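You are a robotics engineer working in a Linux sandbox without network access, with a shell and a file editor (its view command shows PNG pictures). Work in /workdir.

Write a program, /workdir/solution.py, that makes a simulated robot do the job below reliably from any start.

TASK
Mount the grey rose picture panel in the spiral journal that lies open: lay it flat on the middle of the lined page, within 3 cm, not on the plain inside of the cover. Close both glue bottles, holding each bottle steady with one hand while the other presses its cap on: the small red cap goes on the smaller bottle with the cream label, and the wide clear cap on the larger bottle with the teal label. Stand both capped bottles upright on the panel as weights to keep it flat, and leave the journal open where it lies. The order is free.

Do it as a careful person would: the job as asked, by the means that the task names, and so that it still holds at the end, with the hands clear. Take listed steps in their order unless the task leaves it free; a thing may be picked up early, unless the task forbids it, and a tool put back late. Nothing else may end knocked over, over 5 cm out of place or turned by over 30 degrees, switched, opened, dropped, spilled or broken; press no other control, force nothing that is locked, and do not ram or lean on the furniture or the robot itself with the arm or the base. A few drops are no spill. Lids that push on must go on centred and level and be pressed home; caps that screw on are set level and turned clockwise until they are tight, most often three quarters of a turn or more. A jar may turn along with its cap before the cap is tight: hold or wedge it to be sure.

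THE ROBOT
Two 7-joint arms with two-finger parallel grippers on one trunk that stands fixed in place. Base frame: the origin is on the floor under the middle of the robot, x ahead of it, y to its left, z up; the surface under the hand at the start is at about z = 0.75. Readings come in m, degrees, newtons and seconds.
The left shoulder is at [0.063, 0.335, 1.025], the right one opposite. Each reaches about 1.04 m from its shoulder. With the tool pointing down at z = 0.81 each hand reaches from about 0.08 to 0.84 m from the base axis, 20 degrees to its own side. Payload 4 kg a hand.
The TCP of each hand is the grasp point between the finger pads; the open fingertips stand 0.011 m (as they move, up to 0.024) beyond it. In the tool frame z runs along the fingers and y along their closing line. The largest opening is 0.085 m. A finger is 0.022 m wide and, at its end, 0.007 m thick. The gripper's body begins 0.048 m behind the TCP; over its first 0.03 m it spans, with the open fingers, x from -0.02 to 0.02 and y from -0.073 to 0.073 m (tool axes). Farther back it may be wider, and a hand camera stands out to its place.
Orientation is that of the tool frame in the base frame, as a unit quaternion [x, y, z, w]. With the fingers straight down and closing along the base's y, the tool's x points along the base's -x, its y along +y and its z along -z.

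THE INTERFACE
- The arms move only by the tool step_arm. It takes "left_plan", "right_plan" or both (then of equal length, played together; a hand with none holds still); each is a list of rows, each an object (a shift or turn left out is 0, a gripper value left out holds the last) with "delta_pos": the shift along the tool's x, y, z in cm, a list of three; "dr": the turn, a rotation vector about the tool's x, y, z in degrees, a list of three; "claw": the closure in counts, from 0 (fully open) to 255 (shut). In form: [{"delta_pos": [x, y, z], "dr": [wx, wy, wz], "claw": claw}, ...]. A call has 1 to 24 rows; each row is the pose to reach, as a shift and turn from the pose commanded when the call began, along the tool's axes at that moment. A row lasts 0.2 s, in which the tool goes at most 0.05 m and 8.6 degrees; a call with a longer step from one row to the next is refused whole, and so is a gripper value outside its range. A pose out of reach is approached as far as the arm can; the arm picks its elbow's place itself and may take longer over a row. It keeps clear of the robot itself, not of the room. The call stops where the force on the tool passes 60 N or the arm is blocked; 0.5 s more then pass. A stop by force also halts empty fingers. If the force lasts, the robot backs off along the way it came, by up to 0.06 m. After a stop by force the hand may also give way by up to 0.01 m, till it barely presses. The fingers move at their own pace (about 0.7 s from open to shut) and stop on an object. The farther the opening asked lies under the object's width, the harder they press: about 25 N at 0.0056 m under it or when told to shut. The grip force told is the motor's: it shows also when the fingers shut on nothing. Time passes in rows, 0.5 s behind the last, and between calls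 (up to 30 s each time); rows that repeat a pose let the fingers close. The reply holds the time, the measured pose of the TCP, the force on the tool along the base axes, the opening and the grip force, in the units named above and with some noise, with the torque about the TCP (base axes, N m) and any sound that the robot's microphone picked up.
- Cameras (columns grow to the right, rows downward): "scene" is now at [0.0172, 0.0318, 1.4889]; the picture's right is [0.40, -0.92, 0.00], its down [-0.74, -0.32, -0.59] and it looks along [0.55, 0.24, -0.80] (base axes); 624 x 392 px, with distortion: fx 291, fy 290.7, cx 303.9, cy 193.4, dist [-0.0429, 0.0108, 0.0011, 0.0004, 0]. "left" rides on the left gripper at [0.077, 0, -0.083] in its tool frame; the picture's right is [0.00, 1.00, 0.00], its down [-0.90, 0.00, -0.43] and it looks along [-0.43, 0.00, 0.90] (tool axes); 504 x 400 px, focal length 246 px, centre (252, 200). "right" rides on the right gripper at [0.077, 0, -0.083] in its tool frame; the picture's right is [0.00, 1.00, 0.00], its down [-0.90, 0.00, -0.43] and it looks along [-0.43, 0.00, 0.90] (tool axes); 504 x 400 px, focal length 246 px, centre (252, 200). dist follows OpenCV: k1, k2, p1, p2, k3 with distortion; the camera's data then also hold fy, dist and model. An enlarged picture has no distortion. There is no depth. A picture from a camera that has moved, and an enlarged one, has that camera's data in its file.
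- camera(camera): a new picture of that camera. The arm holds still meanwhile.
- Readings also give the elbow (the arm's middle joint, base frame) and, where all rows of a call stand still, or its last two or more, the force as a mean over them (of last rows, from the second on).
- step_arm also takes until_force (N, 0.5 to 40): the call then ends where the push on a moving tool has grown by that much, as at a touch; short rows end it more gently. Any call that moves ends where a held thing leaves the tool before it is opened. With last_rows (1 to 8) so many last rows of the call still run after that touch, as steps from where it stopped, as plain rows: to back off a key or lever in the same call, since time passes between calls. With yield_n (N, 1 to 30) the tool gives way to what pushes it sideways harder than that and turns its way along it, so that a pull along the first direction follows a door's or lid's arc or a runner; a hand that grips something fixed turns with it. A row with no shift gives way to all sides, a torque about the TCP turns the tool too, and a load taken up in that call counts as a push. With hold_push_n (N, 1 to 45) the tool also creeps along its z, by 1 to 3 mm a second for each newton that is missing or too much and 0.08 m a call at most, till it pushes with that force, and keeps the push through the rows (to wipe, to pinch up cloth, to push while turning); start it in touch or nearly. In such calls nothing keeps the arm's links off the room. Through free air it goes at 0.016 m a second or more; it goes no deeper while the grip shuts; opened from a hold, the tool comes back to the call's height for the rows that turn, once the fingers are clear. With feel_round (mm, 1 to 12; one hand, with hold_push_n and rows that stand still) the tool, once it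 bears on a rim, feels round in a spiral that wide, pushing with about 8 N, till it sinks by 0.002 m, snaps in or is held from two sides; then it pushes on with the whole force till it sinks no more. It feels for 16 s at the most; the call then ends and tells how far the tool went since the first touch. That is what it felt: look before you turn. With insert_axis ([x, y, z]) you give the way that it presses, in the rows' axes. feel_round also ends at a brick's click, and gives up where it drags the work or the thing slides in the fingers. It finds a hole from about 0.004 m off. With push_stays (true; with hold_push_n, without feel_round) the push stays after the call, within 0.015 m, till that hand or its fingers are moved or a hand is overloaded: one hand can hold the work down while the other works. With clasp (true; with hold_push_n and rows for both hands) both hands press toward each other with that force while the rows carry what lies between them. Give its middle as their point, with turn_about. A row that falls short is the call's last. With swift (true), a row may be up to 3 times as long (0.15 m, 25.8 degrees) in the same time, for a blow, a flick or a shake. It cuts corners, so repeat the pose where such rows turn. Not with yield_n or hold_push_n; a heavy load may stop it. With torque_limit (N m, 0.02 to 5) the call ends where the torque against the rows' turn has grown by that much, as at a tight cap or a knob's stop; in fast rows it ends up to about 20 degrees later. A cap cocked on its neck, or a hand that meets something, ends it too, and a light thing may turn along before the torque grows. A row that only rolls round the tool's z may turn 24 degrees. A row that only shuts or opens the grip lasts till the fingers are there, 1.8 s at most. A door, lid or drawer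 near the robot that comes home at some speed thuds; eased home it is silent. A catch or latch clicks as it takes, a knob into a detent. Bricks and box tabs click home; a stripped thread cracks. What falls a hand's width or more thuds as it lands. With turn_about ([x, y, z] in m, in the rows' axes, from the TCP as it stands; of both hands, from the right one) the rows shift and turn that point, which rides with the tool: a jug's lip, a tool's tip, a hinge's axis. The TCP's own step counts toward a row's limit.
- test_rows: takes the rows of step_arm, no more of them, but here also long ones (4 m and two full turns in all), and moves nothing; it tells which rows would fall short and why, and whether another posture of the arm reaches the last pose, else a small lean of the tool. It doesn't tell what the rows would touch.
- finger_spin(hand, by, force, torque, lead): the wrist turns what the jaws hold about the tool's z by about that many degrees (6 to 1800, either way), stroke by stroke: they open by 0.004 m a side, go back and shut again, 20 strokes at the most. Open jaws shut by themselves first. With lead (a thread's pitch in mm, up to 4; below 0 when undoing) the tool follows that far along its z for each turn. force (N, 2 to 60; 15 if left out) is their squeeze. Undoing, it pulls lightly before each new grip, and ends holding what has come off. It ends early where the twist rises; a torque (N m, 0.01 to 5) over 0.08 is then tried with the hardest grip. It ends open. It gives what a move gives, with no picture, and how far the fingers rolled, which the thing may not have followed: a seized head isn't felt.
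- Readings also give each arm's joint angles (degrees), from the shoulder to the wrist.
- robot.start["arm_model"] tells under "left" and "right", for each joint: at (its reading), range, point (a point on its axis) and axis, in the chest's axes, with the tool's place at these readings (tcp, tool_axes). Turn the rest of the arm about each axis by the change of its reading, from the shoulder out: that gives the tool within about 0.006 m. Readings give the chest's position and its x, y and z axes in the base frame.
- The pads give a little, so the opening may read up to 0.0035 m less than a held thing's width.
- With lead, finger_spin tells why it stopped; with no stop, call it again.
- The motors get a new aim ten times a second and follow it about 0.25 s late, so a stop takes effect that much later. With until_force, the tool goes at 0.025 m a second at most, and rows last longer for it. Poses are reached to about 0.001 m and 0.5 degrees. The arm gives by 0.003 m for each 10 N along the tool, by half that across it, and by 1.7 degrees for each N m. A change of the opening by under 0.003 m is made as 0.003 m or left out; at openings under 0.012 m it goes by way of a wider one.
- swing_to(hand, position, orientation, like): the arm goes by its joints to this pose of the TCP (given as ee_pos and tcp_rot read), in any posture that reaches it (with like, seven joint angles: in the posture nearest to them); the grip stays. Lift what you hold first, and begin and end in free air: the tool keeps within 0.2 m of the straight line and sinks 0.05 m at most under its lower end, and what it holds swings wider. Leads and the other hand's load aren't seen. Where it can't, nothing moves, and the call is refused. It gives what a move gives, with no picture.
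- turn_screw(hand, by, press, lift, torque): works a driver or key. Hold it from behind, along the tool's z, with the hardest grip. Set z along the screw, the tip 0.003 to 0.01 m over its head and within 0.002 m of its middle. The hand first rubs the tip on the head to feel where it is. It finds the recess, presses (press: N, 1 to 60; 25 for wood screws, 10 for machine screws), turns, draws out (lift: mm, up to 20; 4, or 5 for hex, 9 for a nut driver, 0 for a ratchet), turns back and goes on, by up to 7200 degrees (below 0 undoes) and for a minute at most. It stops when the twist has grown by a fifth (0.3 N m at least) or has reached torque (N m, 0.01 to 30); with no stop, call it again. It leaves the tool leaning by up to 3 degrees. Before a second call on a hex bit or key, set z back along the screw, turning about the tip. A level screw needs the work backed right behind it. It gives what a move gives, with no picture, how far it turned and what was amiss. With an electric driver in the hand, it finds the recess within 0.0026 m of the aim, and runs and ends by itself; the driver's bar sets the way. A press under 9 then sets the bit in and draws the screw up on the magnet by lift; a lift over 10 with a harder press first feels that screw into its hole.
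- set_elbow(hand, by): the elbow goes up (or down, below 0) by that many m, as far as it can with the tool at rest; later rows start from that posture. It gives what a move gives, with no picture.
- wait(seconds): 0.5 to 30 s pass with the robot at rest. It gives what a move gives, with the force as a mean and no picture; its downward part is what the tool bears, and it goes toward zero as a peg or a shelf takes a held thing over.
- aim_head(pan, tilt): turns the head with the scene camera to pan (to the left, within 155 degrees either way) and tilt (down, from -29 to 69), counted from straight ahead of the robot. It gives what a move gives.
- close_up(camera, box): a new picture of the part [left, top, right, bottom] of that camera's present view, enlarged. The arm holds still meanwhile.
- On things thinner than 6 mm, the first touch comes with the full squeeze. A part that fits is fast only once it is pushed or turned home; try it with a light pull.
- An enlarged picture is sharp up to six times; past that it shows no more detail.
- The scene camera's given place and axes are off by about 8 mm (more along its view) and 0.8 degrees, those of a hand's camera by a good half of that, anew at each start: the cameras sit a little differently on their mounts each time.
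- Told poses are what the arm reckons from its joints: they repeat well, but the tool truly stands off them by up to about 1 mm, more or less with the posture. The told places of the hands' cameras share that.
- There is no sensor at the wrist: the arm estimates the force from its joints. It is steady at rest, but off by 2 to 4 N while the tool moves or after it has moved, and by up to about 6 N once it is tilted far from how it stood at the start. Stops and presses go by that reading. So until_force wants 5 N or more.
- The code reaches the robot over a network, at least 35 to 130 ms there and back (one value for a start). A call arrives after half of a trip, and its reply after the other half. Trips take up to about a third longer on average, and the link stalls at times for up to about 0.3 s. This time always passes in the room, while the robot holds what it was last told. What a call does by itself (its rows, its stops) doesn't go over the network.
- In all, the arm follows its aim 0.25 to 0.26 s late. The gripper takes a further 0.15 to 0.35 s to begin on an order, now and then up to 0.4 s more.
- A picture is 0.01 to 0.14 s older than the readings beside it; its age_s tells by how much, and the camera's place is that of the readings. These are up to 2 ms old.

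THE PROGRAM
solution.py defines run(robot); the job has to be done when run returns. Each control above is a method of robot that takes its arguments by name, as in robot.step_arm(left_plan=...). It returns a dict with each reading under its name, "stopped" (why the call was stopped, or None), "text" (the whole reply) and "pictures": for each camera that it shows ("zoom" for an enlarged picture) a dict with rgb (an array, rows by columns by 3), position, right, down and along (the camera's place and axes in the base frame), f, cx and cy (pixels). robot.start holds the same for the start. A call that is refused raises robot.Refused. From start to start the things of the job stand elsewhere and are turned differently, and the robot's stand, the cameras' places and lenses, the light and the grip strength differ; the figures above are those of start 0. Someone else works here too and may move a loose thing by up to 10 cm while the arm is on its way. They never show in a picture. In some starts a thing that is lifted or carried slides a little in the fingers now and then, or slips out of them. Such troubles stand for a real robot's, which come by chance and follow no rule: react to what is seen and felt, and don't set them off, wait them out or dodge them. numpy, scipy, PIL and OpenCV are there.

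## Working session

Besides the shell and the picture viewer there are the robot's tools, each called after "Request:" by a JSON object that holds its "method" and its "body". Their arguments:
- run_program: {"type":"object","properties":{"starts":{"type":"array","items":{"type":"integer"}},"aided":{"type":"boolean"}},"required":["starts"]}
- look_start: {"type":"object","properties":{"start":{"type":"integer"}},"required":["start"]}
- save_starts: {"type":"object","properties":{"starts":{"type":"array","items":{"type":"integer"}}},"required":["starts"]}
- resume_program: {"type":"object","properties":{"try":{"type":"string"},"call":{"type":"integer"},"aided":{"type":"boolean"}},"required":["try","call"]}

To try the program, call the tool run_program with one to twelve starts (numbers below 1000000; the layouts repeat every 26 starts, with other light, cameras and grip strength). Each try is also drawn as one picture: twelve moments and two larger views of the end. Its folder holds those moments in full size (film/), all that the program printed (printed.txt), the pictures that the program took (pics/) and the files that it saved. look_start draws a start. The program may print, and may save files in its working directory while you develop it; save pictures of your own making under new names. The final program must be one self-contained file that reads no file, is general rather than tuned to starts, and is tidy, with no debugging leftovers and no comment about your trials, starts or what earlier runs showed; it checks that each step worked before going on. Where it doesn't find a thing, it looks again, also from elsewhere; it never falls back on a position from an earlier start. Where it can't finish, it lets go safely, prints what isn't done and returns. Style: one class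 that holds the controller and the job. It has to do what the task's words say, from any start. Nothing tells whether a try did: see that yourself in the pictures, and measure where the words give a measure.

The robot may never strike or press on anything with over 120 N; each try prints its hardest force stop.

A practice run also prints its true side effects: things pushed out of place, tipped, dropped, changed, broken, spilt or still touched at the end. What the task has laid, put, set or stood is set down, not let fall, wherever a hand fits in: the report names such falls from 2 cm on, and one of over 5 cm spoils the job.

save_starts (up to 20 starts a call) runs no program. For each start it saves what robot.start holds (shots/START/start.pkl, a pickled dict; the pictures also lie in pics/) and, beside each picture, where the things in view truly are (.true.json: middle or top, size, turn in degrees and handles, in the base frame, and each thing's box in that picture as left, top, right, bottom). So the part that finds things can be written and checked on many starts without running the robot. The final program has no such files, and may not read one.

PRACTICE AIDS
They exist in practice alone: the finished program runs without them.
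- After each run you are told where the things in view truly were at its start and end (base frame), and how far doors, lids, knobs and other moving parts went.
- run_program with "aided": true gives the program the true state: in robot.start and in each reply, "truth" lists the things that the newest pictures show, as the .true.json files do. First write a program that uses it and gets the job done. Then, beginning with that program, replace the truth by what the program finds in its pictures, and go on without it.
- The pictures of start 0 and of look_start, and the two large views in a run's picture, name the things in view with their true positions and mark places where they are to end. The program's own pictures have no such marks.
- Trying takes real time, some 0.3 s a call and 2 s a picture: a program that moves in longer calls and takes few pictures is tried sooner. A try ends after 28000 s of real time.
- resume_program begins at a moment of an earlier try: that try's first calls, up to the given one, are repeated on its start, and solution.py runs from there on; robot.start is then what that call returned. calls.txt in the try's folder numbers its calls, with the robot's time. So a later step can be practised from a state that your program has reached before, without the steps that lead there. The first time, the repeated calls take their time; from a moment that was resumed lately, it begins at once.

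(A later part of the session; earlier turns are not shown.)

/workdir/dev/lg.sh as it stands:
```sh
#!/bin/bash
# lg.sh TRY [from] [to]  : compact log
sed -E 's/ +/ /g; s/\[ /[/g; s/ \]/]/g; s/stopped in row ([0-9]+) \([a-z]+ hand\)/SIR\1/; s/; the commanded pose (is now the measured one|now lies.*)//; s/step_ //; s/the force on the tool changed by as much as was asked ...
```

Request:
{"method": "run_program", "body": {"starts": [1,5,6,7,8,9,10,11], "aided": true}}

```text
start 1: the program ran to its end; ended at 400 s after 259 calls; force stops 0; side effects: none; picture: runs/019_start1/film.png
truly, at the start (base frame, m): rose picture panel middle [0.413, -0.356, 0.751], turned -90.0 degrees; first chipboard page of the brown journal middle [0.41, 0.252, 0.765], turned to -0.0 degrees (shut 0.0, open 180.0); paper glue bottle middle [0.471, -0.006, 0.806], turned 94.0 degrees; tacky glue bottle middle [0.786, -0.007, 0.815], turned 12.0 degrees; pencil middle [0.575, -0.32, 0.754], turned -87.0 degrees; clear glue cap middle [0.52, 0.1, 0.767], turned -90.0 degrees; bone folder middle [0.595, -0.133, 0.752], turned 82.0 degrees; second chipboard page of the brown journal middle [0.411, 0.252, 0.762], turned to -0.0 degrees (shut 0.0, open 180.0); fourth chipboard page of the brown journal middle [0.41, 0.252, 0.758], turned to -0.0 degrees (shut 0.0, open 180.0); brown spiral journal middle [0.412, 0.26, 0.761], turned -102.0 degrees; eraser middle [0.7, -0.135, 0.756], turned -70.0 degrees
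truly, at the end (base frame, m): rose picture panel middle [0.409, 0.248, 0.766], turned -102.0 degrees; first chipboard page of the brown journal middle [0.41, 0.252, 0.765], turned to -0.0 degrees (shut 0.0, open 180.0); paper glue bottle middle [0.38, 0.235, 0.823], turned 104.0 degrees; tacky glue bottle middle [0.45, 0.259, 0.832], turned 6.0 degrees; clear glue cap middle [0.45, 0.259, 0.887], turned -79.0 degrees; red nozzle cap middle [0.38, 0.235, 0.873], turned -90.0 degrees; brown journal cover middle [0.442, 0.401, 0.751], turned to 180.0 degrees (shut 0.0, open 180.0); second chipboard page of the brown journal middle [0.411, 0.252, 0.762], turned to -0.0 degrees (shut 0.0, open 180.0); third chipboard page of the brown journal middle [0.411, 0.252, 0.76], turned to -0.0 degrees (shut 0.0, open 180.0); fourth chipboard page of the brown journal middle [0.41, 0.252, 0.758], turned to -0.0 degrees (shut 0.0, open 180.0); pencil middle [0.575, -0.32, 0.754], turned -87.0 degrees; fifth chipboard page of the brown journal middle [0.411, 0.252, 0.756], turned to -0.0 degrees (shut 0.0, open 180.0); sixth chipboard page of the brown journal middle [0.411, 0.252, 0.753], turned to -0.0 degrees (shut 0.0, open 180.0); brown spiral journal middle [0.412, 0.26, 0.761], turned -102.0 degrees; ivory paper rosebud middle [0.706, 0.274, 0.757], turned -12.0 degrees; card sheet middle [0.709, 0.511, 0.752], its own corners [[0.567, 0.618, 0.752], [0.572, 0.398, 0.752], [0.852, 0.404, 0.752], [0.847, 0.624, 0.752]], 100% lying open
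truly, parts that move: first chipboard page of the brown journal turns from 0 (shut) to 180 (open) degrees: -0 at the start, -0 to -0 on the way, -0 at the end; second chipboard page of the brown journal turns from 0 (shut) to 180 (open) degrees: -0 at the start, -0 to -0 on the way, -0 at the end; fourth chipboard page of the brown journal turns from 0 (shut) to 180 (open) degrees: -0 at the start, -0 to -0 on the way, -0 at the end; brown journal cover turns from 0 (shut) to 180 (open) degrees: 180 at the start, 180 to 180 on the way, 180 at the end; third chipboard page of the brown journal turns from 0 (shut) to 180 (open) degrees: -0 at the start, -0 to -0 on the way, -0 at the end; fifth chipboard page of the brown journal turns from 0 (shut) to 180 (open) degrees: -0 at the start, -0 to -0 on the way, -0 at the end; sixth chipboard page of the brown journal turns from 0 (shut) to 180 (open) degrees: -0 at the start, -0 to -0 on the way, -0 at the end; lamp shade turns from -35 (shut) to 20 (open) degrees: 0 at the start, 0 to 0 on the way, 0 at the end
The job is done.
calls 259 time 400.2

start 5: the program ran to its end; ended at 447 s after 304 calls; force stops 0; side effects: none; picture: runs/019_start5/film.png
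truly, at the start (base frame, m): rose picture panel middle [0.416, -0.017, 0.751], turned -90.0 degrees; first chipboard page of the brown journal middle [0.46, 0.302, 0.765], turned to -0.0 degrees (shut 0.0, open 180.0); paper glue bottle middle [0.571, -0.055, 0.806], turned -49.0 degrees; tacky glue bottle middle [0.788, 0.086, 0.815], turned 56.0 degrees; bone folder middle [0.645, -0.083, 0.752], turned 82.0 degrees; pencil middle [0.625, -0.27, 0.754], turned -87.0 degrees; second chipboard page of the brown journal middle [0.461, 0.302, 0.762], turned to -0.0 degrees (shut 0.0, open 180.0); third chipboard page of the brown journal middle [0.461, 0.302, 0.76], turned to -0.0 degrees (shut 0.0, open 180.0); fourth chipboard page of the brown journal middle [0.46, 0.302, 0.758], turned to -0.0 degrees (shut 0.0, open 180.0); fifth chipboard page of the brown journal middle [0.461, 0.302, 0.756], turned to -0.0 degrees (shut 0.0, open 180.0); sixth chipboard page of the brown journal middle [0.461, 0.302, 0.753], turned to -0.0 degrees (shut 0.0, open 180.0); brown spiral journal middle [0.462, 0.31, 0.761], turned -102.0 degrees; eraser middle [0.75, -0.085, 0.756], turned -70.0 degrees; clear glue cap middle [0.57, 0.15, 0.767], turned -90.0 degrees; brown journal cover middle [0.492, 0.451, 0.751], turned to 180.0 degrees (shut 0.0, open 180.0); hot glue gun middle [0.904, -0.166, 0.77], turned 90.0 degrees
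truly, at the end (base frame, m): rose picture panel middle [0.459, 0.304, 0.766], turned -102.0 degrees; first chipboard page of the brown journal middle [0.46, 0.302, 0.765], turned to -0.0 degrees (shut 0.0, open 180.0); paper glue bottle middle [0.428, 0.291, 0.823], turned 0.0 degrees; tacky glue bottle middle [0.498, 0.315, 0.832], turned 66.0 degrees; clear glue cap middle [0.498, 0.315, 0.887], turned -80.0 degrees; red nozzle cap middle [0.428, 0.291, 0.875], turned 58.0 degrees; second chipboard page of the brown journal middle [0.461, 0.302, 0.762], turned to -0.0 degrees (shut 0.0, open 180.0); brown journal cover middle [0.492, 0.451, 0.751], turned to 180.0 degrees (shut 0.0, open 180.0); third chipboard page of the brown journal middle [0.461, 0.302, 0.76], turned to -0.0 degrees (shut 0.0, open 180.0); fourth chipboard page of the brown journal middle [0.46, 0.302, 0.758], turned to -0.0 degrees (shut 0.0, open 180.0); fifth chipboard page of the brown journal middle [0.461, 0.302, 0.756], turned to -0.0 degrees (shut 0.0, open 180.0); sixth chipboard page of the brown journal middle [0.461, 0.302, 0.753], turned to -0.0 degrees (shut 0.0, open 180.0); brown spiral journal middle [0.462, 0.31, 0.761], turned -102.0 degrees; pencil middle [0.625, -0.27, 0.754], turned -87.0 degrees; gold stud middle [0.701, 0.221, 0.754], turned -90.0 degrees; ivory paper rosebud middle [0.756, 0.324, 0.757], turned -12.0 degrees
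truly, parts that move: first chipboard page of the brown journal turns from 0 (shut) to 180 (open) degrees: -0 at the start, -0 to -0 on the way, -0 at the end; second chipboard page of the brown journal turns from 0 (shut) to 180 (open) degrees: -0 at the start, -0 to -0 on the way, -0 at the end; third chipboard page of the brown journal turns from 0 (shut) to 180 (open) degrees: -0 at the start, -0 to -0 on the way, -0 at the end; fourth chipboard page of the brown journal turns from 0 (shut) to 180 (open) degrees: -0 at the start, -0 to -0 on the way, -0 at the end; fifth chipboard page of the brown journal turns from 0 (shut) to 180 (open) degrees: -0 at the start, -0 to -0 on the way, -0 at the end; sixth chipboard page of the brown journal turns from 0 (shut) to 180 (open) degrees: -0 at the start, -0 to -0 on the way, -0 at the end; brown journal cover turns from 0 (shut) to 180 (open) degrees: 180 at the start, 180 to 180 on the way, 180 at the end; glue gun switch slides from 0 (shut) to 7 (open) mm: 0 at the start, 0 to 0 on the way, 0 at the end
Trouble: the red cap slipped in the fingers
Trouble: the paper bottle slipped in the fingers
The job is done.
calls 304 time 447.1

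start 6: the program ran to its end; ended at 366 s after 232 calls; force stops 0; side effects: none; picture: runs/019_start6/film.png
truly, at the start (base frame, m): rose picture panel middle [0.449, -0.083, 0.751], turned -90.0 degrees; first chipboard page of the brown journal middle [0.41, 0.302, 0.765], turned to -0.0 degrees (shut 0.0, open 180.0); paper glue bottle middle [0.79, -0.012, 0.806], turned 32.0 degrees; tacky glue bottle middle [0.809, 0.139, 0.815], turned 100.0 degrees; pencil middle [0.575, -0.27, 0.754], turned -87.0 degrees; bone folder middle [0.595, -0.083, 0.752], turned 82.0 degrees; eraser middle [0.7, -0.085, 0.756], turned -70.0 degrees; second chipboard page of the brown journal middle [0.411, 0.302, 0.762], turned to -0.0 degrees (shut 0.0, open 180.0); third chipboard page of the brown journal middle [0.411, 0.302, 0.76], turned to -0.0 degrees (shut 0.0, open 180.0); fourth chipboard page of the brown journal middle [0.41, 0.302, 0.758], turned to -0.0 degrees (shut 0.0, open 180.0); brown spiral journal middle [0.412, 0.31, 0.761], turned -102.0 degrees; clear glue cap middle [0.52, 0.15, 0.767], turned -90.0 degrees; brown journal cover middle [0.442, 0.451, 0.751], turned to 180.0 degrees (shut 0.0, open 180.0); hot glue gun middle [0.854, -0.166, 0.77], turned 90.0 degrees; ivory paper rosebud middle [0.706, 0.324, 0.757], turned -12.0 degrees; small pale pink paper rose middle [0.716, 0.299, 0.759], turned 89.0 degrees
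truly, at the end (base frame, m): rose picture panel middle [0.406, 0.302, 0.766], turned -103.0 degrees; first chipboard page of the brown journal middle [0.41, 0.302, 0.765], turned to -0.0 degrees (shut 0.0, open 180.0); paper glue bottle middle [0.371, 0.294, 0.823], turned 42.0 degrees; tacky glue bottle middle [0.443, 0.317, 0.832], turned 140.0 degrees; clear glue cap middle [0.443, 0.317, 0.887], turned -73.0 degrees; red nozzle cap middle [0.371, 0.294, 0.873], turned -124.0 degrees; brown journal cover middle [0.442, 0.451, 0.751], turned to 180.0 degrees (shut 0.0, open 180.0); second chipboard page of the brown journal middle [0.411, 0.302, 0.762], turned to -0.0 degrees (shut 0.0, open 180.0); third chipboard page of the brown journal middle [0.411, 0.302, 0.76], turned to -0.0 degrees (shut 0.0, open 180.0); fourth chipboard page of the brown journal middle [0.41, 0.302, 0.758], turned to -0.0 degrees (shut 0.0, open 180.0); fifth chipboard page of the brown journal middle [0.411, 0.302, 0.756], turned to -0.0 degrees (shut 0.0, open 180.0); sixth chipboard page of the brown journal middle [0.411, 0.302, 0.753], turned to -0.0 degrees (shut 0.0, open 180.0); brown spiral journal middle [0.412, 0.31, 0.761], turned -102.0 degrees; pencil middle [0.575, -0.27, 0.754], turned -87.0 degrees; ivory paper rosebud middle [0.706, 0.324, 0.757], turned -12.0 degrees; gold stud middle [0.651, 0.221, 0.754], turned -90.0 degrees
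truly, parts that move: first chipboard page of the brown journal turns from 0 (shut) to 180 (open) degrees: -0 at the start, -0 to -0 on the way, -0 at the end; second chipboard page of the brown journal turns from 0 (shut) to 180 (open) degrees: -0 at the start, -0 to -0 on the way, -0 at the end; third chipboard page of the brown journal turns from 0 (shut) to 180 (open) degrees: -0 at the start, -0 to -0 on the way, -0 at the end; fourth chipboard page of the brown journal turns from 0 (shut) to 180 (open) degrees: -0 at the start, -0 to -0 on the way, -0 at the end; brown journal cover turns from 0 (shut) to 180 (open) degrees: 180 at the start, 180 to 180 on the way, 180 at the end; fifth chipboard page of the brown journal turns from 0 (shut) to 180 (open) degrees: -0 at the start, -0 to -0 on the way, -0 at the end; sixth chipboard page of the brown journal turns from 0 (shut) to 180 (open) degrees: -0 at the start, -0 to -0 on the way, -0 at the end; lamp shade turns from -35 (shut) to 20 (open) degrees: 0 at the start, 0 to 0 on the way, 0 at the end
The job is done.
calls 232 time 366.1

start 7: the program ran to its end; ended at 374 s after 229 calls; force stops 0; side effects: none; picture: runs/019_start7/film.png
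truly, at the start (base frame, m): rose picture panel middle [0.527, -0.078, 0.751], turned -90.0 degrees; first chipboard page of the brown journal middle [0.46, 0.302, 0.765], turned to -0.0 degrees (shut 0.0, open 180.0); paper glue bottle middle [0.906, 0.086, 0.806], turned -128.0 degrees; tacky glue bottle middle [0.751, 0.16, 0.815], turned -37.0 degrees; second chipboard page of the brown journal middle [0.461, 0.302, 0.762], turned to -0.0 degrees (shut 0.0, open 180.0); third chipboard page of the brown journal middle [0.461, 0.302, 0.76], turned to -0.0 degrees (shut 0.0, open 180.0); fourth chipboard page of the brown journal middle [0.46, 0.302, 0.758], turned to -0.0 degrees (shut 0.0, open 180.0); fifth chipboard page of the brown journal middle [0.461, 0.302, 0.756], turned to -0.0 degrees (shut 0.0, open 180.0); sixth chipboard page of the brown journal middle [0.461, 0.302, 0.753], turned to -0.0 degrees (shut 0.0, open 180.0); brown spiral journal middle [0.462, 0.31, 0.761], turned -102.0 degrees; bone folder middle [0.645, -0.083, 0.752], turned 82.0 degrees; brown journal cover middle [0.492, 0.451, 0.751], turned to 180.0 degrees (shut 0.0, open 180.0); pencil middle [0.625, -0.27, 0.754], turned -87.0 degrees; clear glue cap middle [0.57, 0.15, 0.767], turned -90.0 degrees; eraser middle [0.75, -0.085, 0.756], turned -70.0 degrees; ivory paper rosebud middle [0.756, 0.324, 0.757], turned -12.0 degrees
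truly, at the end (base frame, m): rose picture panel middle [0.458, 0.295, 0.766], turned -103.0 degrees; first chipboard page of the brown journal middle [0.46, 0.302, 0.765], turned to -0.0 degrees (shut 0.0, open 180.0); paper glue bottle middle [0.429, 0.282, 0.823], turned -114.0 degrees; tacky glue bottle middle [0.501, 0.306, 0.832], turned -32.0 degrees; clear glue cap middle [0.501, 0.306, 0.887], turned -84.0 degrees; red nozzle cap middle [0.429, 0.282, 0.873], turned -117.0 degrees; second chipboard page of the brown journal middle [0.461, 0.302, 0.762], turned to -0.0 degrees (shut 0.0, open 180.0); brown journal cover middle [0.492, 0.451, 0.751], turned to 180.0 degrees (shut 0.0, open 180.0); third chipboard page of the brown journal middle [0.461, 0.302, 0.76], turned to -0.0 degrees (shut 0.0, open 180.0); fourth chipboard page of the brown journal middle [0.46, 0.302, 0.758], turned to -0.0 degrees (shut 0.0, open 180.0); fifth chipboard page of the brown journal middle [0.461, 0.302, 0.756], turned to -0.0 degrees (shut 0.0, open 180.0); sixth chipboard page of the brown journal middle [0.461, 0.302, 0.753], turned to -0.0 degrees (shut 0.0, open 180.0); brown spiral journal middle [0.462, 0.31, 0.761], turned -102.0 degrees; pencil middle [0.625, -0.27, 0.754], turned -87.0 degrees; ivory paper rosebud middle [0.756, 0.324, 0.757], turned -12.0 degrees
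truly, parts that move: first chipboard page of the brown journal turns from 0 (shut) to 180 (open) degrees: -0 at the start, -0 to -0 on the way, -0 at the end; second chipboard page of the brown journal turns from 0 (shut) to 180 (open) degrees: -0 at the start, -0 to -0 on the way, -0 at the end; third chipboard page of the brown journal turns from 0 (shut) to 180 (open) degrees: -0 at the start, -0 to -0 on the way, -0 at the end; fourth chipboard page of the brown journal turns from 0 (shut) to 180 (open) degrees: -0 at the start, -0 to -0 on the way, -0 at the end; fifth chipboard page of the brown journal turns from 0 (shut) to 180 (open) degrees: -0 at the start, -0 to -0 on the way, -0 at the end; sixth chipboard page of the brown journal turns from 0 (shut) to 180 (open) degrees: -0 at the start, -0 to -0 on the way, -0 at the end; brown journal cover turns from 0 (shut) to 180 (open) degrees: 180 at the start, 180 to 180 on the way, 180 at the end; glue gun switch slides from 0 (shut) to 7 (open) mm: 0 at the start, 0 to 0 on the way, 0 at the end
The job is done.
calls 229 time 373.7

start 8: the program ran to its end; ended at 358 s after 237 calls; force stops 0; side effects: none; picture: runs/019_start8/film.png
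truly, at the start (base frame, m): rose picture panel middle [0.365, 0.004, 0.751], turned -90.0 degrees; first chipboard page of the brown journal middle [0.41, 0.252, 0.765], turned to -0.0 degrees (shut 0.0, open 180.0); paper glue bottle middle [0.545, -0.227, 0.806], turned 0.0 degrees; tacky glue bottle middle [0.654, -0.045, 0.815], turned 161.0 degrees; second chipboard page of the brown journal middle [0.41, 0.252, 0.762], turned to -0.0 degrees (shut 0.0, open 180.0); third chipboard page of the brown journal middle [0.411, 0.252, 0.76], turned to -0.0 degrees (shut 0.0, open 180.0); fourth chipboard page of the brown journal middle [0.41, 0.252, 0.758], turned to -0.0 degrees (shut 0.0, open 180.0); fifth chipboard page of the brown journal middle [0.41, 0.252, 0.756], turned to -0.0 degrees (shut 0.0, open 180.0); sixth chipboard page of the brown journal middle [0.411, 0.252, 0.753], turned to -0.0 degrees (shut 0.0, open 180.0); brown spiral journal middle [0.412, 0.26, 0.761], turned -102.0 degrees; clear glue cap middle [0.52, 0.1, 0.767], turned -90.0 degrees; brown journal cover middle [0.442, 0.401, 0.751], turned to 180.0 degrees (shut 0.0, open 180.0); ivory paper rosebud middle [0.706, 0.274, 0.757], turned -12.0 degrees; small pale pink paper rose middle [0.716, 0.249, 0.759], turned 89.0 degrees; small pale pink paper rose middle [0.728, 0.278, 0.759], turned -120.0 degrees; bone folder middle [0.595, -0.133, 0.752], turned 82.0 degrees
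truly, at the end (base frame, m): rose picture panel middle [0.409, 0.251, 0.766], turned -102.0 degrees; first chipboard page of the brown journal middle [0.41, 0.252, 0.765], turned to -0.0 degrees (shut 0.0, open 180.0); paper glue bottle middle [0.38, 0.237, 0.823], turned 19.0 degrees; tacky glue bottle middle [0.452, 0.262, 0.832], turned 140.0 degrees; clear glue cap middle [0.452, 0.262, 0.887], turned -80.0 degrees; red nozzle cap middle [0.38, 0.237, 0.873], turned -111.0 degrees; brown journal cover middle [0.442, 0.401, 0.751], turned to 180.0 degrees (shut 0.0, open 180.0); second chipboard page of the brown journal middle [0.41, 0.252, 0.762], turned to -0.0 degrees (shut 0.0, open 180.0); third chipboard page of the brown journal middle [0.411, 0.252, 0.76], turned to -0.0 degrees (shut 0.0, open 180.0); pencil middle [0.575, -0.32, 0.754], turned -87.0 degrees; fourth chipboard page of the brown journal middle [0.41, 0.252, 0.758], turned to -0.0 degrees (shut 0.0, open 180.0); fifth chipboard page of the brown journal middle [0.41, 0.252, 0.756], turned to -0.0 degrees (shut 0.0, open 180.0); brown spiral journal middle [0.412, 0.26, 0.761], turned -102.0 degrees; ivory paper rosebud middle [0.706, 0.274, 0.757], turned -12.0 degrees; card sheet middle [0.709, 0.511, 0.752], its own corners [[0.566, 0.618, 0.752], [0.572, 0.398, 0.752], [0.852, 0.405, 0.752], [0.846, 0.625, 0.752]], 100% lying open; small pale pink paper rose middle [0.728, 0.278, 0.759], turned -120.0 degrees
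truly, parts that move: first chipboard page of the brown journal turns from 0 (shut) to 180 (open) degrees: -0 at the start, -0 to -0 on the way, -0 at the end; second chipboard page of the brown journal turns from 0 (shut) to 180 (open) degrees: -0 at the start, -0 to -0 on the way, -0 at the end; third chipboard page of the brown journal turns from 0 (shut) to 180 (open) degrees: -0 at the start, -0 to -0 on the way, -0 at the end; fourth chipboard page of the brown journal turns from 0 (shut) to 180 (open) degrees: -0 at the start, -0 to -0 on the way, -0 at the end; fifth chipboard page of the brown journal turns from 0 (shut) to 180 (open) degrees: -0 at the start, -0 to -0 on the way, -0 at the end; sixth chipboard page of the brown journal turns from 0 (shut) to 180 (open) degrees: -0 at the start, -0 to -0 on the way, -0 at the end; brown journal cover turns from 0 (shut) to 180 (open) degrees: 180 at the start, 180 to 180 on the way, 180 at the end; lamp shade turns from -35 (shut) to 20 (open) degrees: 0 at the start, 0 to 0 on the way, 0 at the end
The job is done.
calls 237 time 357.6

start 9: the program ran to its end; ended at 396 s after 254 calls; force stops 0; side effects: none; picture: runs/019_start9/film.png
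truly, at the start (base frame, m): rose picture panel middle [0.36, -0.246, 0.751], turned -90.0 degrees; first chipboard page of the brown journal middle [0.41, 0.202, 0.765], turned to -0.0 degrees (shut 0.0, open 180.0); paper glue bottle middle [0.435, -0.002, 0.806], turned -143.0 degrees; tacky glue bottle middle [0.578, -0.018, 0.815], turned -130.0 degrees; second chipboard page of the brown journal middle [0.41, 0.202, 0.762], turned to -0.0 degrees (shut 0.0, open 180.0); third chipboard page of the brown journal middle [0.411, 0.202, 0.76], turned to -0.0 degrees (shut 0.0, open 180.0); fourth chipboard page of the brown journal middle [0.41, 0.202, 0.758], turned to -0.0 degrees (shut 0.0, open 180.0); fifth chipboard page of the brown journal middle [0.41, 0.202, 0.756], turned to -0.0 degrees (shut 0.0, open 180.0); brown spiral journal middle [0.412, 0.21, 0.761], turned -102.0 degrees; bone folder middle [0.595, -0.183, 0.752], turned 82.0 degrees; clear glue cap middle [0.52, 0.05, 0.767], turned -90.0 degrees; pencil middle [0.575, -0.37, 0.754], turned -87.0 degrees; eraser middle [0.7, -0.185, 0.756], turned -70.0 degrees; brown journal cover middle [0.442, 0.351, 0.751], turned to 180.0 degrees (shut 0.0, open 180.0); ivory paper rosebud middle [0.706, 0.224, 0.757], turned -12.0 degrees; small pale pink paper rose middle [0.716, 0.199, 0.759], turned 89.0 degrees
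truly, at the end (base frame, m): rose picture panel middle [0.408, 0.213, 0.766], turned -104.0 degrees; first chipboard page of the brown journal middle [0.41, 0.202, 0.765], turned to -0.0 degrees (shut 0.0, open 180.0); paper glue bottle middle [0.374, 0.198, 0.823], turned -125.0 degrees; tacky glue bottle middle [0.446, 0.221, 0.832], turned -119.0 degrees; clear glue cap middle [0.446, 0.221, 0.887], turned -80.0 degrees; red nozzle cap middle [0.374, 0.198, 0.873], turned -111.0 degrees; brown journal cover middle [0.442, 0.351, 0.751], turned to 180.0 degrees (shut 0.0, open 180.0); pencil middle [0.575, -0.37, 0.754], turned -87.0 degrees; second chipboard page of the brown journal middle [0.411, 0.202, 0.762], turned to -0.0 degrees (shut 0.0, open 180.0); third chipboard page of the brown journal middle [0.411, 0.202, 0.76], turned to -0.0 degrees (shut 0.0, open 180.0); fourth chipboard page of the brown journal middle [0.41, 0.202, 0.758], turned to -0.0 degrees (shut 0.0, open 180.0); fifth chipboard page of the brown journal middle [0.411, 0.202, 0.756], turned to -0.0 degrees (shut 0.0, open 180.0); brown spiral journal middle [0.412, 0.21, 0.761], turned -102.0 degrees; bone folder middle [0.595, -0.183, 0.752], turned 82.0 degrees; card sheet middle [0.709, 0.461, 0.752], its own corners [[0.567, 0.568, 0.752], [0.572, 0.348, 0.752], [0.852, 0.354, 0.752], [0.847, 0.574, 0.752]], 100% lying open; ivory paper rosebud middle [0.706, 0.224, 0.757], turned -12.0 degrees
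truly, parts that move: first chipboard page of the brown journal turns from 0 (shut) to 180 (open) degrees: -0 at the start, -0 to -0 on the way, -0 at the end; second chipboard page of the brown journal turns from 0 (shut) to 180 (open) degrees: -0 at the start, -0 to -0 on the way, -0 at the end; third chipboard page of the brown journal turns from 0 (shut) to 180 (open) degrees: -0 at the start, -0 to -0 on the way, -0 at the end; fourth chipboard page of the brown journal turns from 0 (shut) to 180 (open) degrees: -0 at the start, -0 to -0 on the way, -0 at the end; fifth chipboard page of the brown journal turns from 0 (shut) to 180 (open) degrees: -0 at the start, -0 to -0 on the way, -0 at the end; brown journal cover turns from 0 (shut) to 180 (open) degrees: 180 at the start, 180 to 180 on the way, 180 at the end; sixth chipboard page of the brown journal turns from 0 (shut) to 180 (open) degrees: -0 at the start, -0 to -0 on the way, -0 at the end; glue gun trigger slides from 0 (shut) to 12 (open) mm: -0 at the start, -0 to -0 on the way, -0 at the end
The job is done.
calls 254 time 395.8

start 10: the program ran to its end; ended at 363 s after 199 calls; force stops 0; side effects: none; picture: runs/019_start10/film.png
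truly, at the start (base frame, m): rose picture panel middle [0.443, -0.105, 0.751], turned -90.0 degrees; first chipboard page of the brown journal middle [0.36, 0.202, 0.765], turned to -0.0 degrees (shut 0.0, open 180.0); paper glue bottle middle [0.626, -0.04, 0.806], turned -53.0 degrees; tacky glue bottle middle [0.797, 0.03, 0.815], turned 16.0 degrees; bone folder middle [0.545, -0.183, 0.752], turned 82.0 degrees; pencil middle [0.525, -0.37, 0.754], turned -87.0 degrees; second chipboard page of the brown journal middle [0.36, 0.202, 0.762], turned to -0.0 degrees (shut 0.0, open 180.0); fourth chipboard page of the brown journal middle [0.36, 0.202, 0.758], turned to -0.0 degrees (shut 0.0, open 180.0); brown spiral journal middle [0.362, 0.21, 0.761], turned -102.0 degrees; ivory paper rosebud middle [0.656, 0.224, 0.757], turned -12.0 degrees; clear glue cap middle [0.47, 0.05, 0.767], turned -90.0 degrees; eraser middle [0.65, -0.185, 0.756], turned -70.0 degrees; small pale pink paper rose middle [0.666, 0.199, 0.759], turned 89.0 degrees; brown journal cover middle [0.392, 0.351, 0.751], turned to 180.0 degrees (shut 0.0, open 180.0); small pale pink paper rose middle [0.678, 0.228, 0.759], turned -120.0 degrees; small pale pink paper rose middle [0.697, 0.238, 0.764], turned 119.0 degrees
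truly, at the end (base frame, m): rose picture panel middle [0.424, -0.458, 0.751], turned -82.0 degrees; first chipboard page of the brown journal middle [0.36, 0.202, 0.765], turned to -0.0 degrees (shut 0.0, open 180.0); paper glue bottle middle [0.626, -0.04, 0.806], turned -53.0 degrees; tacky glue bottle middle [0.797, 0.03, 0.815], turned 16.0 degrees; pencil middle [0.525, -0.37, 0.754], turned -87.0 degrees; brown journal cover middle [0.392, 0.351, 0.751], turned to 180.0 degrees (shut 0.0, open 180.0); second chipboard page of the brown journal middle [0.36, 0.202, 0.762], turned to -0.0 degrees (shut 0.0, open 180.0); card sheet middle [0.659, 0.461, 0.752], its own corners [[0.517, 0.568, 0.752], [0.522, 0.348, 0.752], [0.802, 0.354, 0.752], [0.797, 0.574, 0.752]], 100% lying open; third chipboard page of the brown journal middle [0.361, 0.202, 0.76], turned to -0.0 degrees (shut 0.0, open 180.0); fourth chipboard page of the brown journal middle [0.36, 0.202, 0.758], turned to -0.0 degrees (shut 0.0, open 180.0); fifth chipboard page of the brown journal middle [0.36, 0.202, 0.756], turned to -0.0 degrees (shut 0.0, open 180.0); brown spiral journal middle [0.362, 0.21, 0.761], turned -102.0 degrees; bone folder middle [0.545, -0.183, 0.752], turned 82.0 degrees; ivory paper rosebud middle [0.656, 0.224, 0.757], turned -12.0 degrees; small pale pink paper rose middle [0.678, 0.228, 0.759], turned -120.0 degrees; small pale pink paper rose middle [0.697, 0.238, 0.764], turned 119.0 degrees
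truly, parts that move: first chipboard page of the brown journal turns from 0 (shut) to 180 (open) degrees: -0 at the start, -0 to -0 on the way, -0 at the end; second chipboard page of the brown journal turns from 0 (shut) to 180 (open) degrees: -0 at the start, -0 to -0 on the way, -0 at the end; fourth chipboard page of the brown journal turns from 0 (shut) to 180 (open) degrees: -0 at the start, -0 to -0 on the way, -0 at the end; brown journal cover turns from 0 (shut) to 180 (open) degrees: 180 at the start, 180 to 180 on the way, 180 at the end; glue gun trigger slides from 0 (shut) to 12 (open) mm: -0 at the start, -0 to -0 on the way, -0 at the end; third chipboard page of the brown journal turns from 0 (shut) to 180 (open) degrees: -0 at the start, -0 to -0 on the way, -0 at the end; fifth chipboard page of the brown journal turns from 0 (shut) to 180 (open) degrees: -0 at the start, -0 to -0 on the way, -0 at the end; sixth chipboard page of the brown journal turns from 0 (shut) to 180 (open) degrees: -0 at the start, -0 to -0 on the way, -0 at the end
Trouble: the panel is out of reach at the edge
Trouble: the panel is out of reach at the edge
Trouble: the panel is out of reach at the edge
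Trouble: the panel is out of reach at the edge
Trouble: the panel is out of reach at the edge
Trouble: the panel is out of reach at the edge
Trouble: the panel is out of reach at the edge
Trouble: the panel is out of reach at the edge
Trouble: the panel is out of reach at the edge
Trouble: the panel is out of reach at the edge
Trouble: the panel is out of reach at the edge
Trouble: the panel is out of reach at the edge
Trouble: the panel is out of reach at the edge
Trouble: the panel is out of reach at the edge
Trouble: the panel is out of reach at the edge
Trouble: the panel is out of reach at the edge
Not done: lay the panel on the lined page; cap the tacky bottle; stand the tacky bottle on the panel; cap the paper bottle; stand the paper bottle on the panel
calls 199 time 363.1

start 11: the program ran to its end; ended at 468 s after 315 calls; force stops 0; side effects: none; picture: runs/019_start11/film.png
truly, at the start (base frame, m): rose picture panel middle [0.313, -0.351, 0.751], turned -90.0 degrees; first chipboard page of the brown journal middle [0.36, 0.252, 0.765], turned to -0.0 degrees (shut 0.0, open 180.0); paper glue bottle middle [0.387, -0.024, 0.806], turned 69.0 degrees; tacky glue bottle middle [0.767, 0.071, 0.815], turned -98.0 degrees; pencil middle [0.525, -0.32, 0.754], turned -87.0 degrees; bone folder middle [0.545, -0.133, 0.752], turned 82.0 degrees; second chipboard page of the brown journal middle [0.361, 0.252, 0.762], turned to -0.0 degrees (shut 0.0, open 180.0); clear glue cap middle [0.47, 0.1, 0.767], turned -90.0 degrees; third chipboard page of the brown journal middle [0.361, 0.252, 0.76], turned to -0.0 degrees (shut 0.0, open 180.0); eraser middle [0.65, -0.135, 0.756], turned -70.0 degrees; fourth chipboard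 page of the brown journal middle [0.36, 0.252, 0.758], turned to -0.0 degrees (shut 0.0, open 180.0); fifth chipboard page of the brown journal middle [0.361, 0.252, 0.756], turned to -0.0 degrees (shut 0.0, open 180.0); brown spiral journal middle [0.362, 0.26, 0.761], turned -102.0 degrees; hot glue gun middle [0.804, -0.216, 0.77], turned 90.0 degrees; brown journal cover middle [0.392, 0.401, 0.751], turned to 180.0 degrees (shut 0.0, open 180.0); glue gun trigger middle [0.799, -0.212, 0.77], slid to -0.0 (shut 0.0, open 0.012)
truly, at the end (base frame, m): rose picture panel middle [0.362, 0.254, 0.766], turned -103.0 degrees; first chipboard page of the brown journal middle [0.36, 0.252, 0.765], turned to -0.0 degrees (shut 0.0, open 180.0); paper glue bottle middle [0.334, 0.239, 0.823], turned 74.0 degrees; tacky glue bottle middle [0.406, 0.261, 0.832], turned -103.0 degrees; clear glue cap middle [0.406, 0.261, 0.887], turned -79.0 degrees; red nozzle cap middle [0.334, 0.239, 0.873], turned -85.0 degrees; brown journal cover middle [0.392, 0.401, 0.751], turned to 180.0 degrees (shut 0.0, open 180.0); pencil middle [0.525, -0.32, 0.754], turned -87.0 degrees; second chipboard page of the brown journal middle [0.361, 0.252, 0.762], turned to -0.0 degrees (shut 0.0, open 180.0); third chipboard page of the brown journal middle [0.361, 0.252, 0.76], turned to -0.0 degrees (shut 0.0, open 180.0); fourth chipboard page of the brown journal middle [0.36, 0.252, 0.758], turned to -0.0 degrees (shut 0.0, open 180.0); fifth chipboard page of the brown journal middle [0.361, 0.252, 0.756], turned to -0.0 degrees (shut 0.0, open 180.0); brown spiral journal middle [0.362, 0.26, 0.761], turned -102.0 degrees; ivory paper rosebud middle [0.656, 0.274, 0.757], turned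 -12.0 degrees; card sheet middle [0.659, 0.511, 0.752], its own corners [[0.517, 0.618, 0.752], [0.522, 0.398, 0.752], [0.802, 0.404, 0.752], [0.797, 0.624, 0.752]], 100% lying open; small pale pink paper rose middle [0.678, 0.278, 0.759], turned -120.0 degrees
truly, parts that move: first chipboard page of the brown journal turns from 0 (shut) to 180 (open) degrees: -0 at the start, -0 to -0 on the way, -0 at the end; second chipboard page of the brown journal turns from 0 (shut) to 180 (open) degrees: -0 at the start, -0 to -0 on the way, -0 at the end; third chipboard page of the brown journal turns from 0 (shut) to 180 (open) degrees: -0 at the start, -0 to -0 on the way, -0 at the end; fourth chipboard page of the brown journal turns from 0 (shut) to 180 (open) degrees: -0 at the start, -0 to -0 on the way, -0 at the end; fifth chipboard page of the brown journal turns from 0 (shut) to 180 (open) degrees: -0 at the start, -0 to -0 on the way, -0 at the end; brown journal cover turns from 0 (shut) to 180 (open) degrees: 180 at the start, 180 to 180 on the way, 180 at the end; glue gun trigger slides from 0 (shut) to 12 (open) mm: -0 at the start, -0 to -0 on the way, -0 at the end; sixth chipboard page of the brown journal turns from 0 (shut) to 180 (open) degrees: -0 at the start, -0 to -0 on the way, -0 at the end
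Trouble: no clear way for the right hand
The job is done.
calls 315 time 468.0
```

```bash
cd /workdir && ls -d runs/019* && python3 dev/ev.py 019 | cut -c1-900
```

```text
runs/019_start1
runs/019_start10
runs/019_start11
runs/019_start5
runs/019_start6
runs/019_start7
runs/019_start8
runs/019_start9
019_start1 16:park paper bottle 26:paper 51:overhang 0.036 61:panel 62:H[-4,-2,0]/0 97:again tacky bottle [-0.119 -0.033 -0. ] 0.497 99:tacky 116:tacky 125:clear 133:<snap> 170:red 191:paper 207:paper 218:red 230:<snap> P || ['The job is done.', 'calls 259 time 400.2']
019_start10 30:overhang 0.033 !! the panel is out of reach at the edge !! the panel is out of reach at the edge !! the panel is out of reach at the edge !! the panel is out of reach at the edge !! the panel is out of reach at the edge !! the panel is out of reach at the edge !! the panel is out of reach at the edge !! the panel is out of reach at the edge !! the panel is out of reach at the edge !! the panel is out of reach at the edge !! the panel is out of reach at the edge !! the panel is out of reach at the edge !! the panel is out of reach at the edge !! the panel is out of reach at the edge !! the panel is out of reach at the edge !! the panel is out of reach at the edge || ['Not done: lay the panel on the lined page; cap the tacky bottle; stand the tacky bottle on the panel; cap the paper bottle; stand the paper bottle on the panel', 'calls 199 time 363.1']
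019_start11 38:overhang 0.038 48:panel 50:H[2,-3,-1]/30 !! no clear way for the right hand 54:H[-3,-1,-1]/5 83:park paper bottle 93:paper 110:panel 111:H[-4,0,0]/0 155:again tacky bottle [0.017 -0.428 -0. ] 0.491 157:tacky 174:tacky 183:clear 192:<snap> P 223:again red cap [1.788 4.872 -0. ] 0.162 230:red 251:paper 265:paper 270:again red cap [-5.054 -1.94 -0. ] 0.675 276:red 288:<snap> P || ['The job is done.', 'calls 315 time 468.0']
019_start5 30:overhang 0.039 40:panel 77:tacky 92:tacky 97:again clear cap [-0.615 5.05 0. ] 0.977 101:clear 110:<snap> 149:red 152:H[33,37,-22]/96 !! the red cap slipped in the fingers 180:red 201:paper 215:paper 226:red 238:<snap> P 247:H[1,-9,-48]/12 247:<pop> !! the paper bottle slipped in the fingers 281:again paper bottle [-0.36 -0.054 -0. ] 0.48 283:paper || ['The job is done.', 'calls 304 time 447.1']
019_start6 31:overhang 0.034 41:panel 74:again tacky bottle [0.477 0.662 -0. ] 0.478 76:tacky 90:tacky 99:clear P 109:<snap> P 146:red 169:paper 183:paper 194:red 206:<snap> P || ['The job is done.', 'calls 232 time 366.1']
019_start7 29:overhang 0.037 39:panel 40:H[-5,1,-1]/0 72:again tacky bottle [-0.567 -0.265 -0. ] 0.485 74:tacky 88:tacky 97:clear P 107:<snap> P 144:red 167:paper 181:paper 192:red 203:<snap> || ['The job is done.', 'calls 229 time 373.7']
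019_start8 30:overhang 0.036 40:panel 41:H[-5,-1,0]/0 75:tacky 93:tacky 102:clear 113:<snap> P 152:red 173:paper 187:paper 198:red 210:<snap> P || ['The job is done.', 'calls 237 time 357.6']
019_start9 16:park paper bottle 26:paper 52:overhang 0.037 62:panel 63:H[-6,0,0]/0 64:H[-3,9,-6]/35 67:H[-2,8,-5]/35 96:again tacky bottle [-0.206 -0.073 -0. ] 0.491 98:tacky 112:tacky 121:clear 130:<snap> P 136:H[0,-1,-4]/0 169:red 187:again paper bottle [-0.328 -0.308 0. ] 0.453 189:paper 203:paper 214:red 226:<snap> P || ['The job is done.', 'calls 254 time 395.8']
```

```bash
cd /workdir && dev/lg.sh 019_start5 144 154 200 | grep -v "^ "; echo; dev/lg.sh 019_start5 236 254 220 | grep -v "^ "; echo;  dev/lg.sh 019_start11 38 56 220 | grep -v "^ "; echo; dev/lg.sh 019_start10 16 32 200 | grep -v "^ "
```

```text
[144 t230] left [0.848 0.268 0.805] q [-13 80 -2 28 -51 70 97] F [0.7, 0.4, -0.6] gap 0.0259 
[145 t230] == checkpoint again
[145 t230] again red cap [-0.153 -0.395 -0.] 1.0
[146 t232] left [0.86 0.238 0.78] q [-11 84 -2 23 -51 69 95] F [-0.9, 0.7, -1.1] gap 0.0259 
[147 t234] left [0.86 0.238 0.78] q [-11 84 -2 23 -51 69 95] F [-0.9, 0.6, -0.9] gap 0.0187 
[148 t235] left [0.861 0.238 0.776] q [-11 85 -2 22 -51 70 95] F [-1.0, 0.5, 0.9] gap 0.0193 SIR4: touch
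[149 t236] left [0.861 0.238 0.776] q [-11 85 -2 22 -51 70 95] F [-0.4, -0.9, 1.5] gap 0.0121 
[149 t236] grip red cap 12.1 [-12.581 -1.185 12.09]
[150 t238] left [0.861 0.239 0.794] q [-11 83 -2 23 -51 70 95] F [0.6, 0.7, -0.1] gap 0.0121 H[0 1 -1]/95 
[151 t238] way left 2
[152 t240] left [0.738 0.169 0.795] q [-9 74 -7 46 -46 73 114] F [-0.5, 0.3, -0.3] gap 0.0 H[33 37 -22]/96 SIR8: the held thing left the tool
[152 t240] se_bottle(name)
<run_path>.Trouble: the red cap slipped in the fingers

[152 t240] == checkpoint trouble
[153 t241] left [0.738 0.169 0.795] q [-9 74 -7 46 -46 73 114] F [-0.6, 0.3, -0.4] gap 0.0121 
[154 t242] left [0.737 0.223 0.84] q [-13 71 -6 43 -44 80 113] F [0.6, 0.6, -1.6] gap 0.0121 

[236 t346] == checkpoint aligned
[237 t348] left [0.673 0.09 0.859] q [-9 88 -10 40 -72 99 128] F [0.4, 1.1, 1.9] gap 0.0124 H[0 0 0]/2 SIR8: touch
[237 t348] touch [-0.243 1.426 93.623]
[238 t352] left [0.673 0.09 0.856] q [-9 91 -12 37 -72 100 128] F [1.9, 0.3, 4.0] gap 0.0124 H[1 0 1]/3 the left tool went since the first touch: [-0.0005, 0.0003, -0.0018] | heard: snap | SIR4: it sank and bears again, 
[238 t352] press [-0.547 1.521 92.388] [1.9 0.3 4.]
[239 t353] left [0.673 0.09 0.856] q [-9 91 -12 37 -72 100 128] F [2.5, 0.0, 2.5] gap 0.0252 
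[240 t355] left [0.685 0.158 0.851] q [-13 96 -12 24 -71 108 120] F [0.2, 1.3, -0.1] gap 0.0252 
[241 t355] way left 3
[242 t357] left [0.684 0.158 1.018] q [-15 76 -13 40 -73 106 115] F [1.4, 0.6, 0.0] gap 0.0252 
[243 t361] left [0.459 0.401 1.079] q [3 13 17 86 -4 82 15] F [0.1, 1.1, -0.1] gap 0.0252 
[244 t363] left [0.46 0.4 1.079] q [3 13 17 86 -4 82 14] F [-0.7, 0.5, -0.7] gap 0.0851 
[244 t363] == checkpoint capped
[245 t364] right [0.668 0.065 0.853] q [-6 69 -32 78 109 -40 -43] F [-3.0, 1.1, -0.4] gap 0.0337 H[0 2 0]/0 
[246 t364] way right 3
[247 t366] right [0.616 0.114 0.855] q [-7 70 -45 94 72 -24 -4] F [-1.2, 0.5, 3.9] gap 0.014 H[1 -9 -48]/12 heard: pop | SIR4: the held thing left the tool
[247 t366] ^^^^^^^^^^^^^^
<run_path>.Trouble: the paper bottle slipped in the fingers

[247 t366] == checkpoint trouble
[248 t367] right [0.616 0.114 0.855] q [-7 70 -45 94 72 -24 -3] F [0.7, 1.7, 3.7] gap 0.0128 H[0 -9 -48]/11 SIR3: touch
[249 t368] right [0.616 0.114 0.855] q [-7 70 -45 94 72 -24 -4] F [-0.6, 2.3, 0.9] gap 0.0248 
[250 t370] right [0.596 0.051 0.878] q [-15 66 -46 102 77 -25 -6] F [1.0, 1.9, 0.7] gap 0.0248 
[251 t370] way right 2
[252 t372] right [0.596 0.051 1.025] q [-18 48 -50 100 99 -24 -44] F [0.7, -0.4, 0.5] gap 0.0248 
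[253 t378] swing right [0.46 -0.4 1.08] q [-14 13 -4 85 1 82 9] F [0.9, -0.9, 0.5] gap 0.0248 
[254 t379] right [0.46 -0.4 1.08] q [-14 13 -4 85 1 82 9] F [0.9, -0.8, 0.4] gap 0.0851 

[38 t51] panel [0.319 -0.412 0.751] 0.765 1.0
[38 t51] overhang 0.038
[38 t51] == checkpoint pushed
[39 t51] way right 2
[40 t54] right [0.461 -0.399 1.079] q [18 14 37 86 -8 82 19] F [0.5, 0.7, 0.4] gap 0.066 
[41 t56] right [0.461 -0.399 1.079] q [18 14 37 86 -8 82 19] F [0.5, 1.1, 0.0] gap 0.0849 
[42 t57] right [0.461 -0.399 1.079] q [18 14 37 86 -8 82 19] F [0.4, 1.1, -0.1] gap 0.0279 
[43 t57] way right 3
[44 t59] right [0.315 -0.547 0.965] q [-38 39 38 91 -34 104 82] F [0.7, -0.8, 1.0] gap 0.0279 
[45 t60] right [0.316 -0.548 0.86] q [-39 50 35 96 -38 92 89] F [0.2, -0.1, 1.5] gap 0.0279 
[46 t62] right [0.317 -0.518 0.751] q [-59 89 9 67 -36 115 83] F [-1.9, 2.6, 1.5] gap 0.0279 
[47 t64] right [0.32 -0.467 0.75] q [-61 86 0 77 -32 104 82] F [-3.7, 1.6, 2.0] gap 0.0279 
[48 t65] right [0.32 -0.467 0.751] q [-61 86 0 77 -32 104 82] F [-3.6, 1.8, 1.9] gap 0.0012 
[48 t65] grip panel 1.2 [-1.607 -0.56 56.578]
[49 t66] right [0.319 -0.467 0.78] q [-61 82 0 80 -32 105 81] F [-3.0, 1.6, 1.9] gap 0.0012 H[-3 0 0]/0 
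[50 t71] right [0.319 -0.467 0.835] q [-17 62 -19 88 30 99 106] F [-0.8, 2.0, -2.0] gap 0.0012 H[2 -3 -1]/30 
[51 t73] right [0.32 -0.467 0.859] q [-2 44 -27 126 58 77 93] F [-1.8, 3.9, -0.3] gap 0.0012 H[3 0 -1]/35 
[51 t73] Traceback (most recent call last):
<run_path>.Trouble: no clear way for the right hand

[51 t73] == checkpoint trouble
[52 t76] right [0.319 -0.467 0.899] q [-3 38 -29 125 55 80 98] F [-0.7, 4.6, -2.2] gap 0.0012 H[3 0 0]/35 
[53 t76] way right 2
[54 t80] right [0.32 -0.467 0.8] q [-58 82 -9 74 -21 109 78] F [-1.7, 0.9, 2.4] gap 0.0012 H[-3 -1 -1]/5 
[55 t81] right [0.32 -0.468 0.79] q [-65 81 -7 81 -29 102 76] F [-1.1, 1.8, 2.5] gap 0.0012 H[-3 0 0]/0 
[56 t82] elbow [0.229 -0.71 1.089] [-65.2 81.3 -6.7 81.2 -28.5 102. 76.]

[16 t36] left [0.459 0.399 1.081] q [-13 13 -4 85 1 82 9] F [0.1, -0.5, 0.1] gap 0.0851 
[16 t36] right [0.459 -0.401 1.079] q [-14 13 -4 86 1 81 10] F [0.6, -0.4, 0.5] gap 0.0851 
[16 t36] survey [0.393 0.345 0.766] tacky bottle [0.796 0.028 0.75] paper bottle [0.625 -0.041 0.75] clear cap [0.469 0.048 0.75] red cap [0.76 0.136 0.759] panel [0.446 -0.106 0.751]
[16 t36] == checkpoint step
[17 t37] right [0.46 -0.4 1.079] q [-13 13 -4 85 1 81 10] F [0.8, -1.0, -0.2] gap 0.0665 
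[18 t37] way right 3
[19 t40] right [0.447 -0.034 0.948] q [53 30 24 87 -12 66 -117] F [1.5, -1.0, -1.2] gap 0.0665 
[20 t41] right [0.447 -0.033 0.938] q [52 30 24 88 -13 64 -116] F [-0.3, -1.1, -0.2] gap 0.0665 
[21 t41] panel [0.447 -0.102 0.751] 0.754 1.0
[22 t41] way right 2
[23 t43] right [0.447 -0.029 0.78] q [50 44 19 98 -20 42 -111] F [1.7, -0.7, -0.3] gap 0.0665 
[24 t45] right [0.447 -0.029 0.767] q [49 45 18 98 -21 40 -110] F [-0.1, 0.3, 1.6] gap 0.0665 SIR6: touch
[25 t46] right [0.447 -0.029 0.767] q [49 45 18 98 -21 40 -110] F [-1.2, -0.9, 8.2] gap 0.0667 
[26 t50] right [0.386 -0.322 0.767] q [8 33 10 130 -19 18 -72] F [1.3, 2.2, 7.6] gap 0.0665 
[27 t52] right [0.369 -0.396 0.767] q [-6 33 9 131 -16 17 -62] F [0.2, 2.7, 6.5] gap 0.066 
[28 t53] right [0.369 -0.391 0.784] q [-3 30 11 131 -15 21 -63] F [0.2, -1.0, -0.7] gap 0.0655 
[29 t55] right [0.369 -0.375 0.968] q [9 6 20 116 -2 58 -79] F [0.9, 0.1, 0.8] gap 0.0655 
[30 t55] panel [0.428 -0.456 0.751] 0.777 1.0
[30 t55] overhang 0.033
[30 t55] == checkpoint pushed
[30 t55] ceback (most recent call last):
<run_path>.Trouble: the panel is out of reach at the edge

[30 t55] == checkpoint trouble
[31 t55] way right 2
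[32 t58] right [0.46 -0.401 1.08] q [-2 13 11 86 -3 82 13] F [0.5, -1.6, -0.7] gap 0.0655 
```

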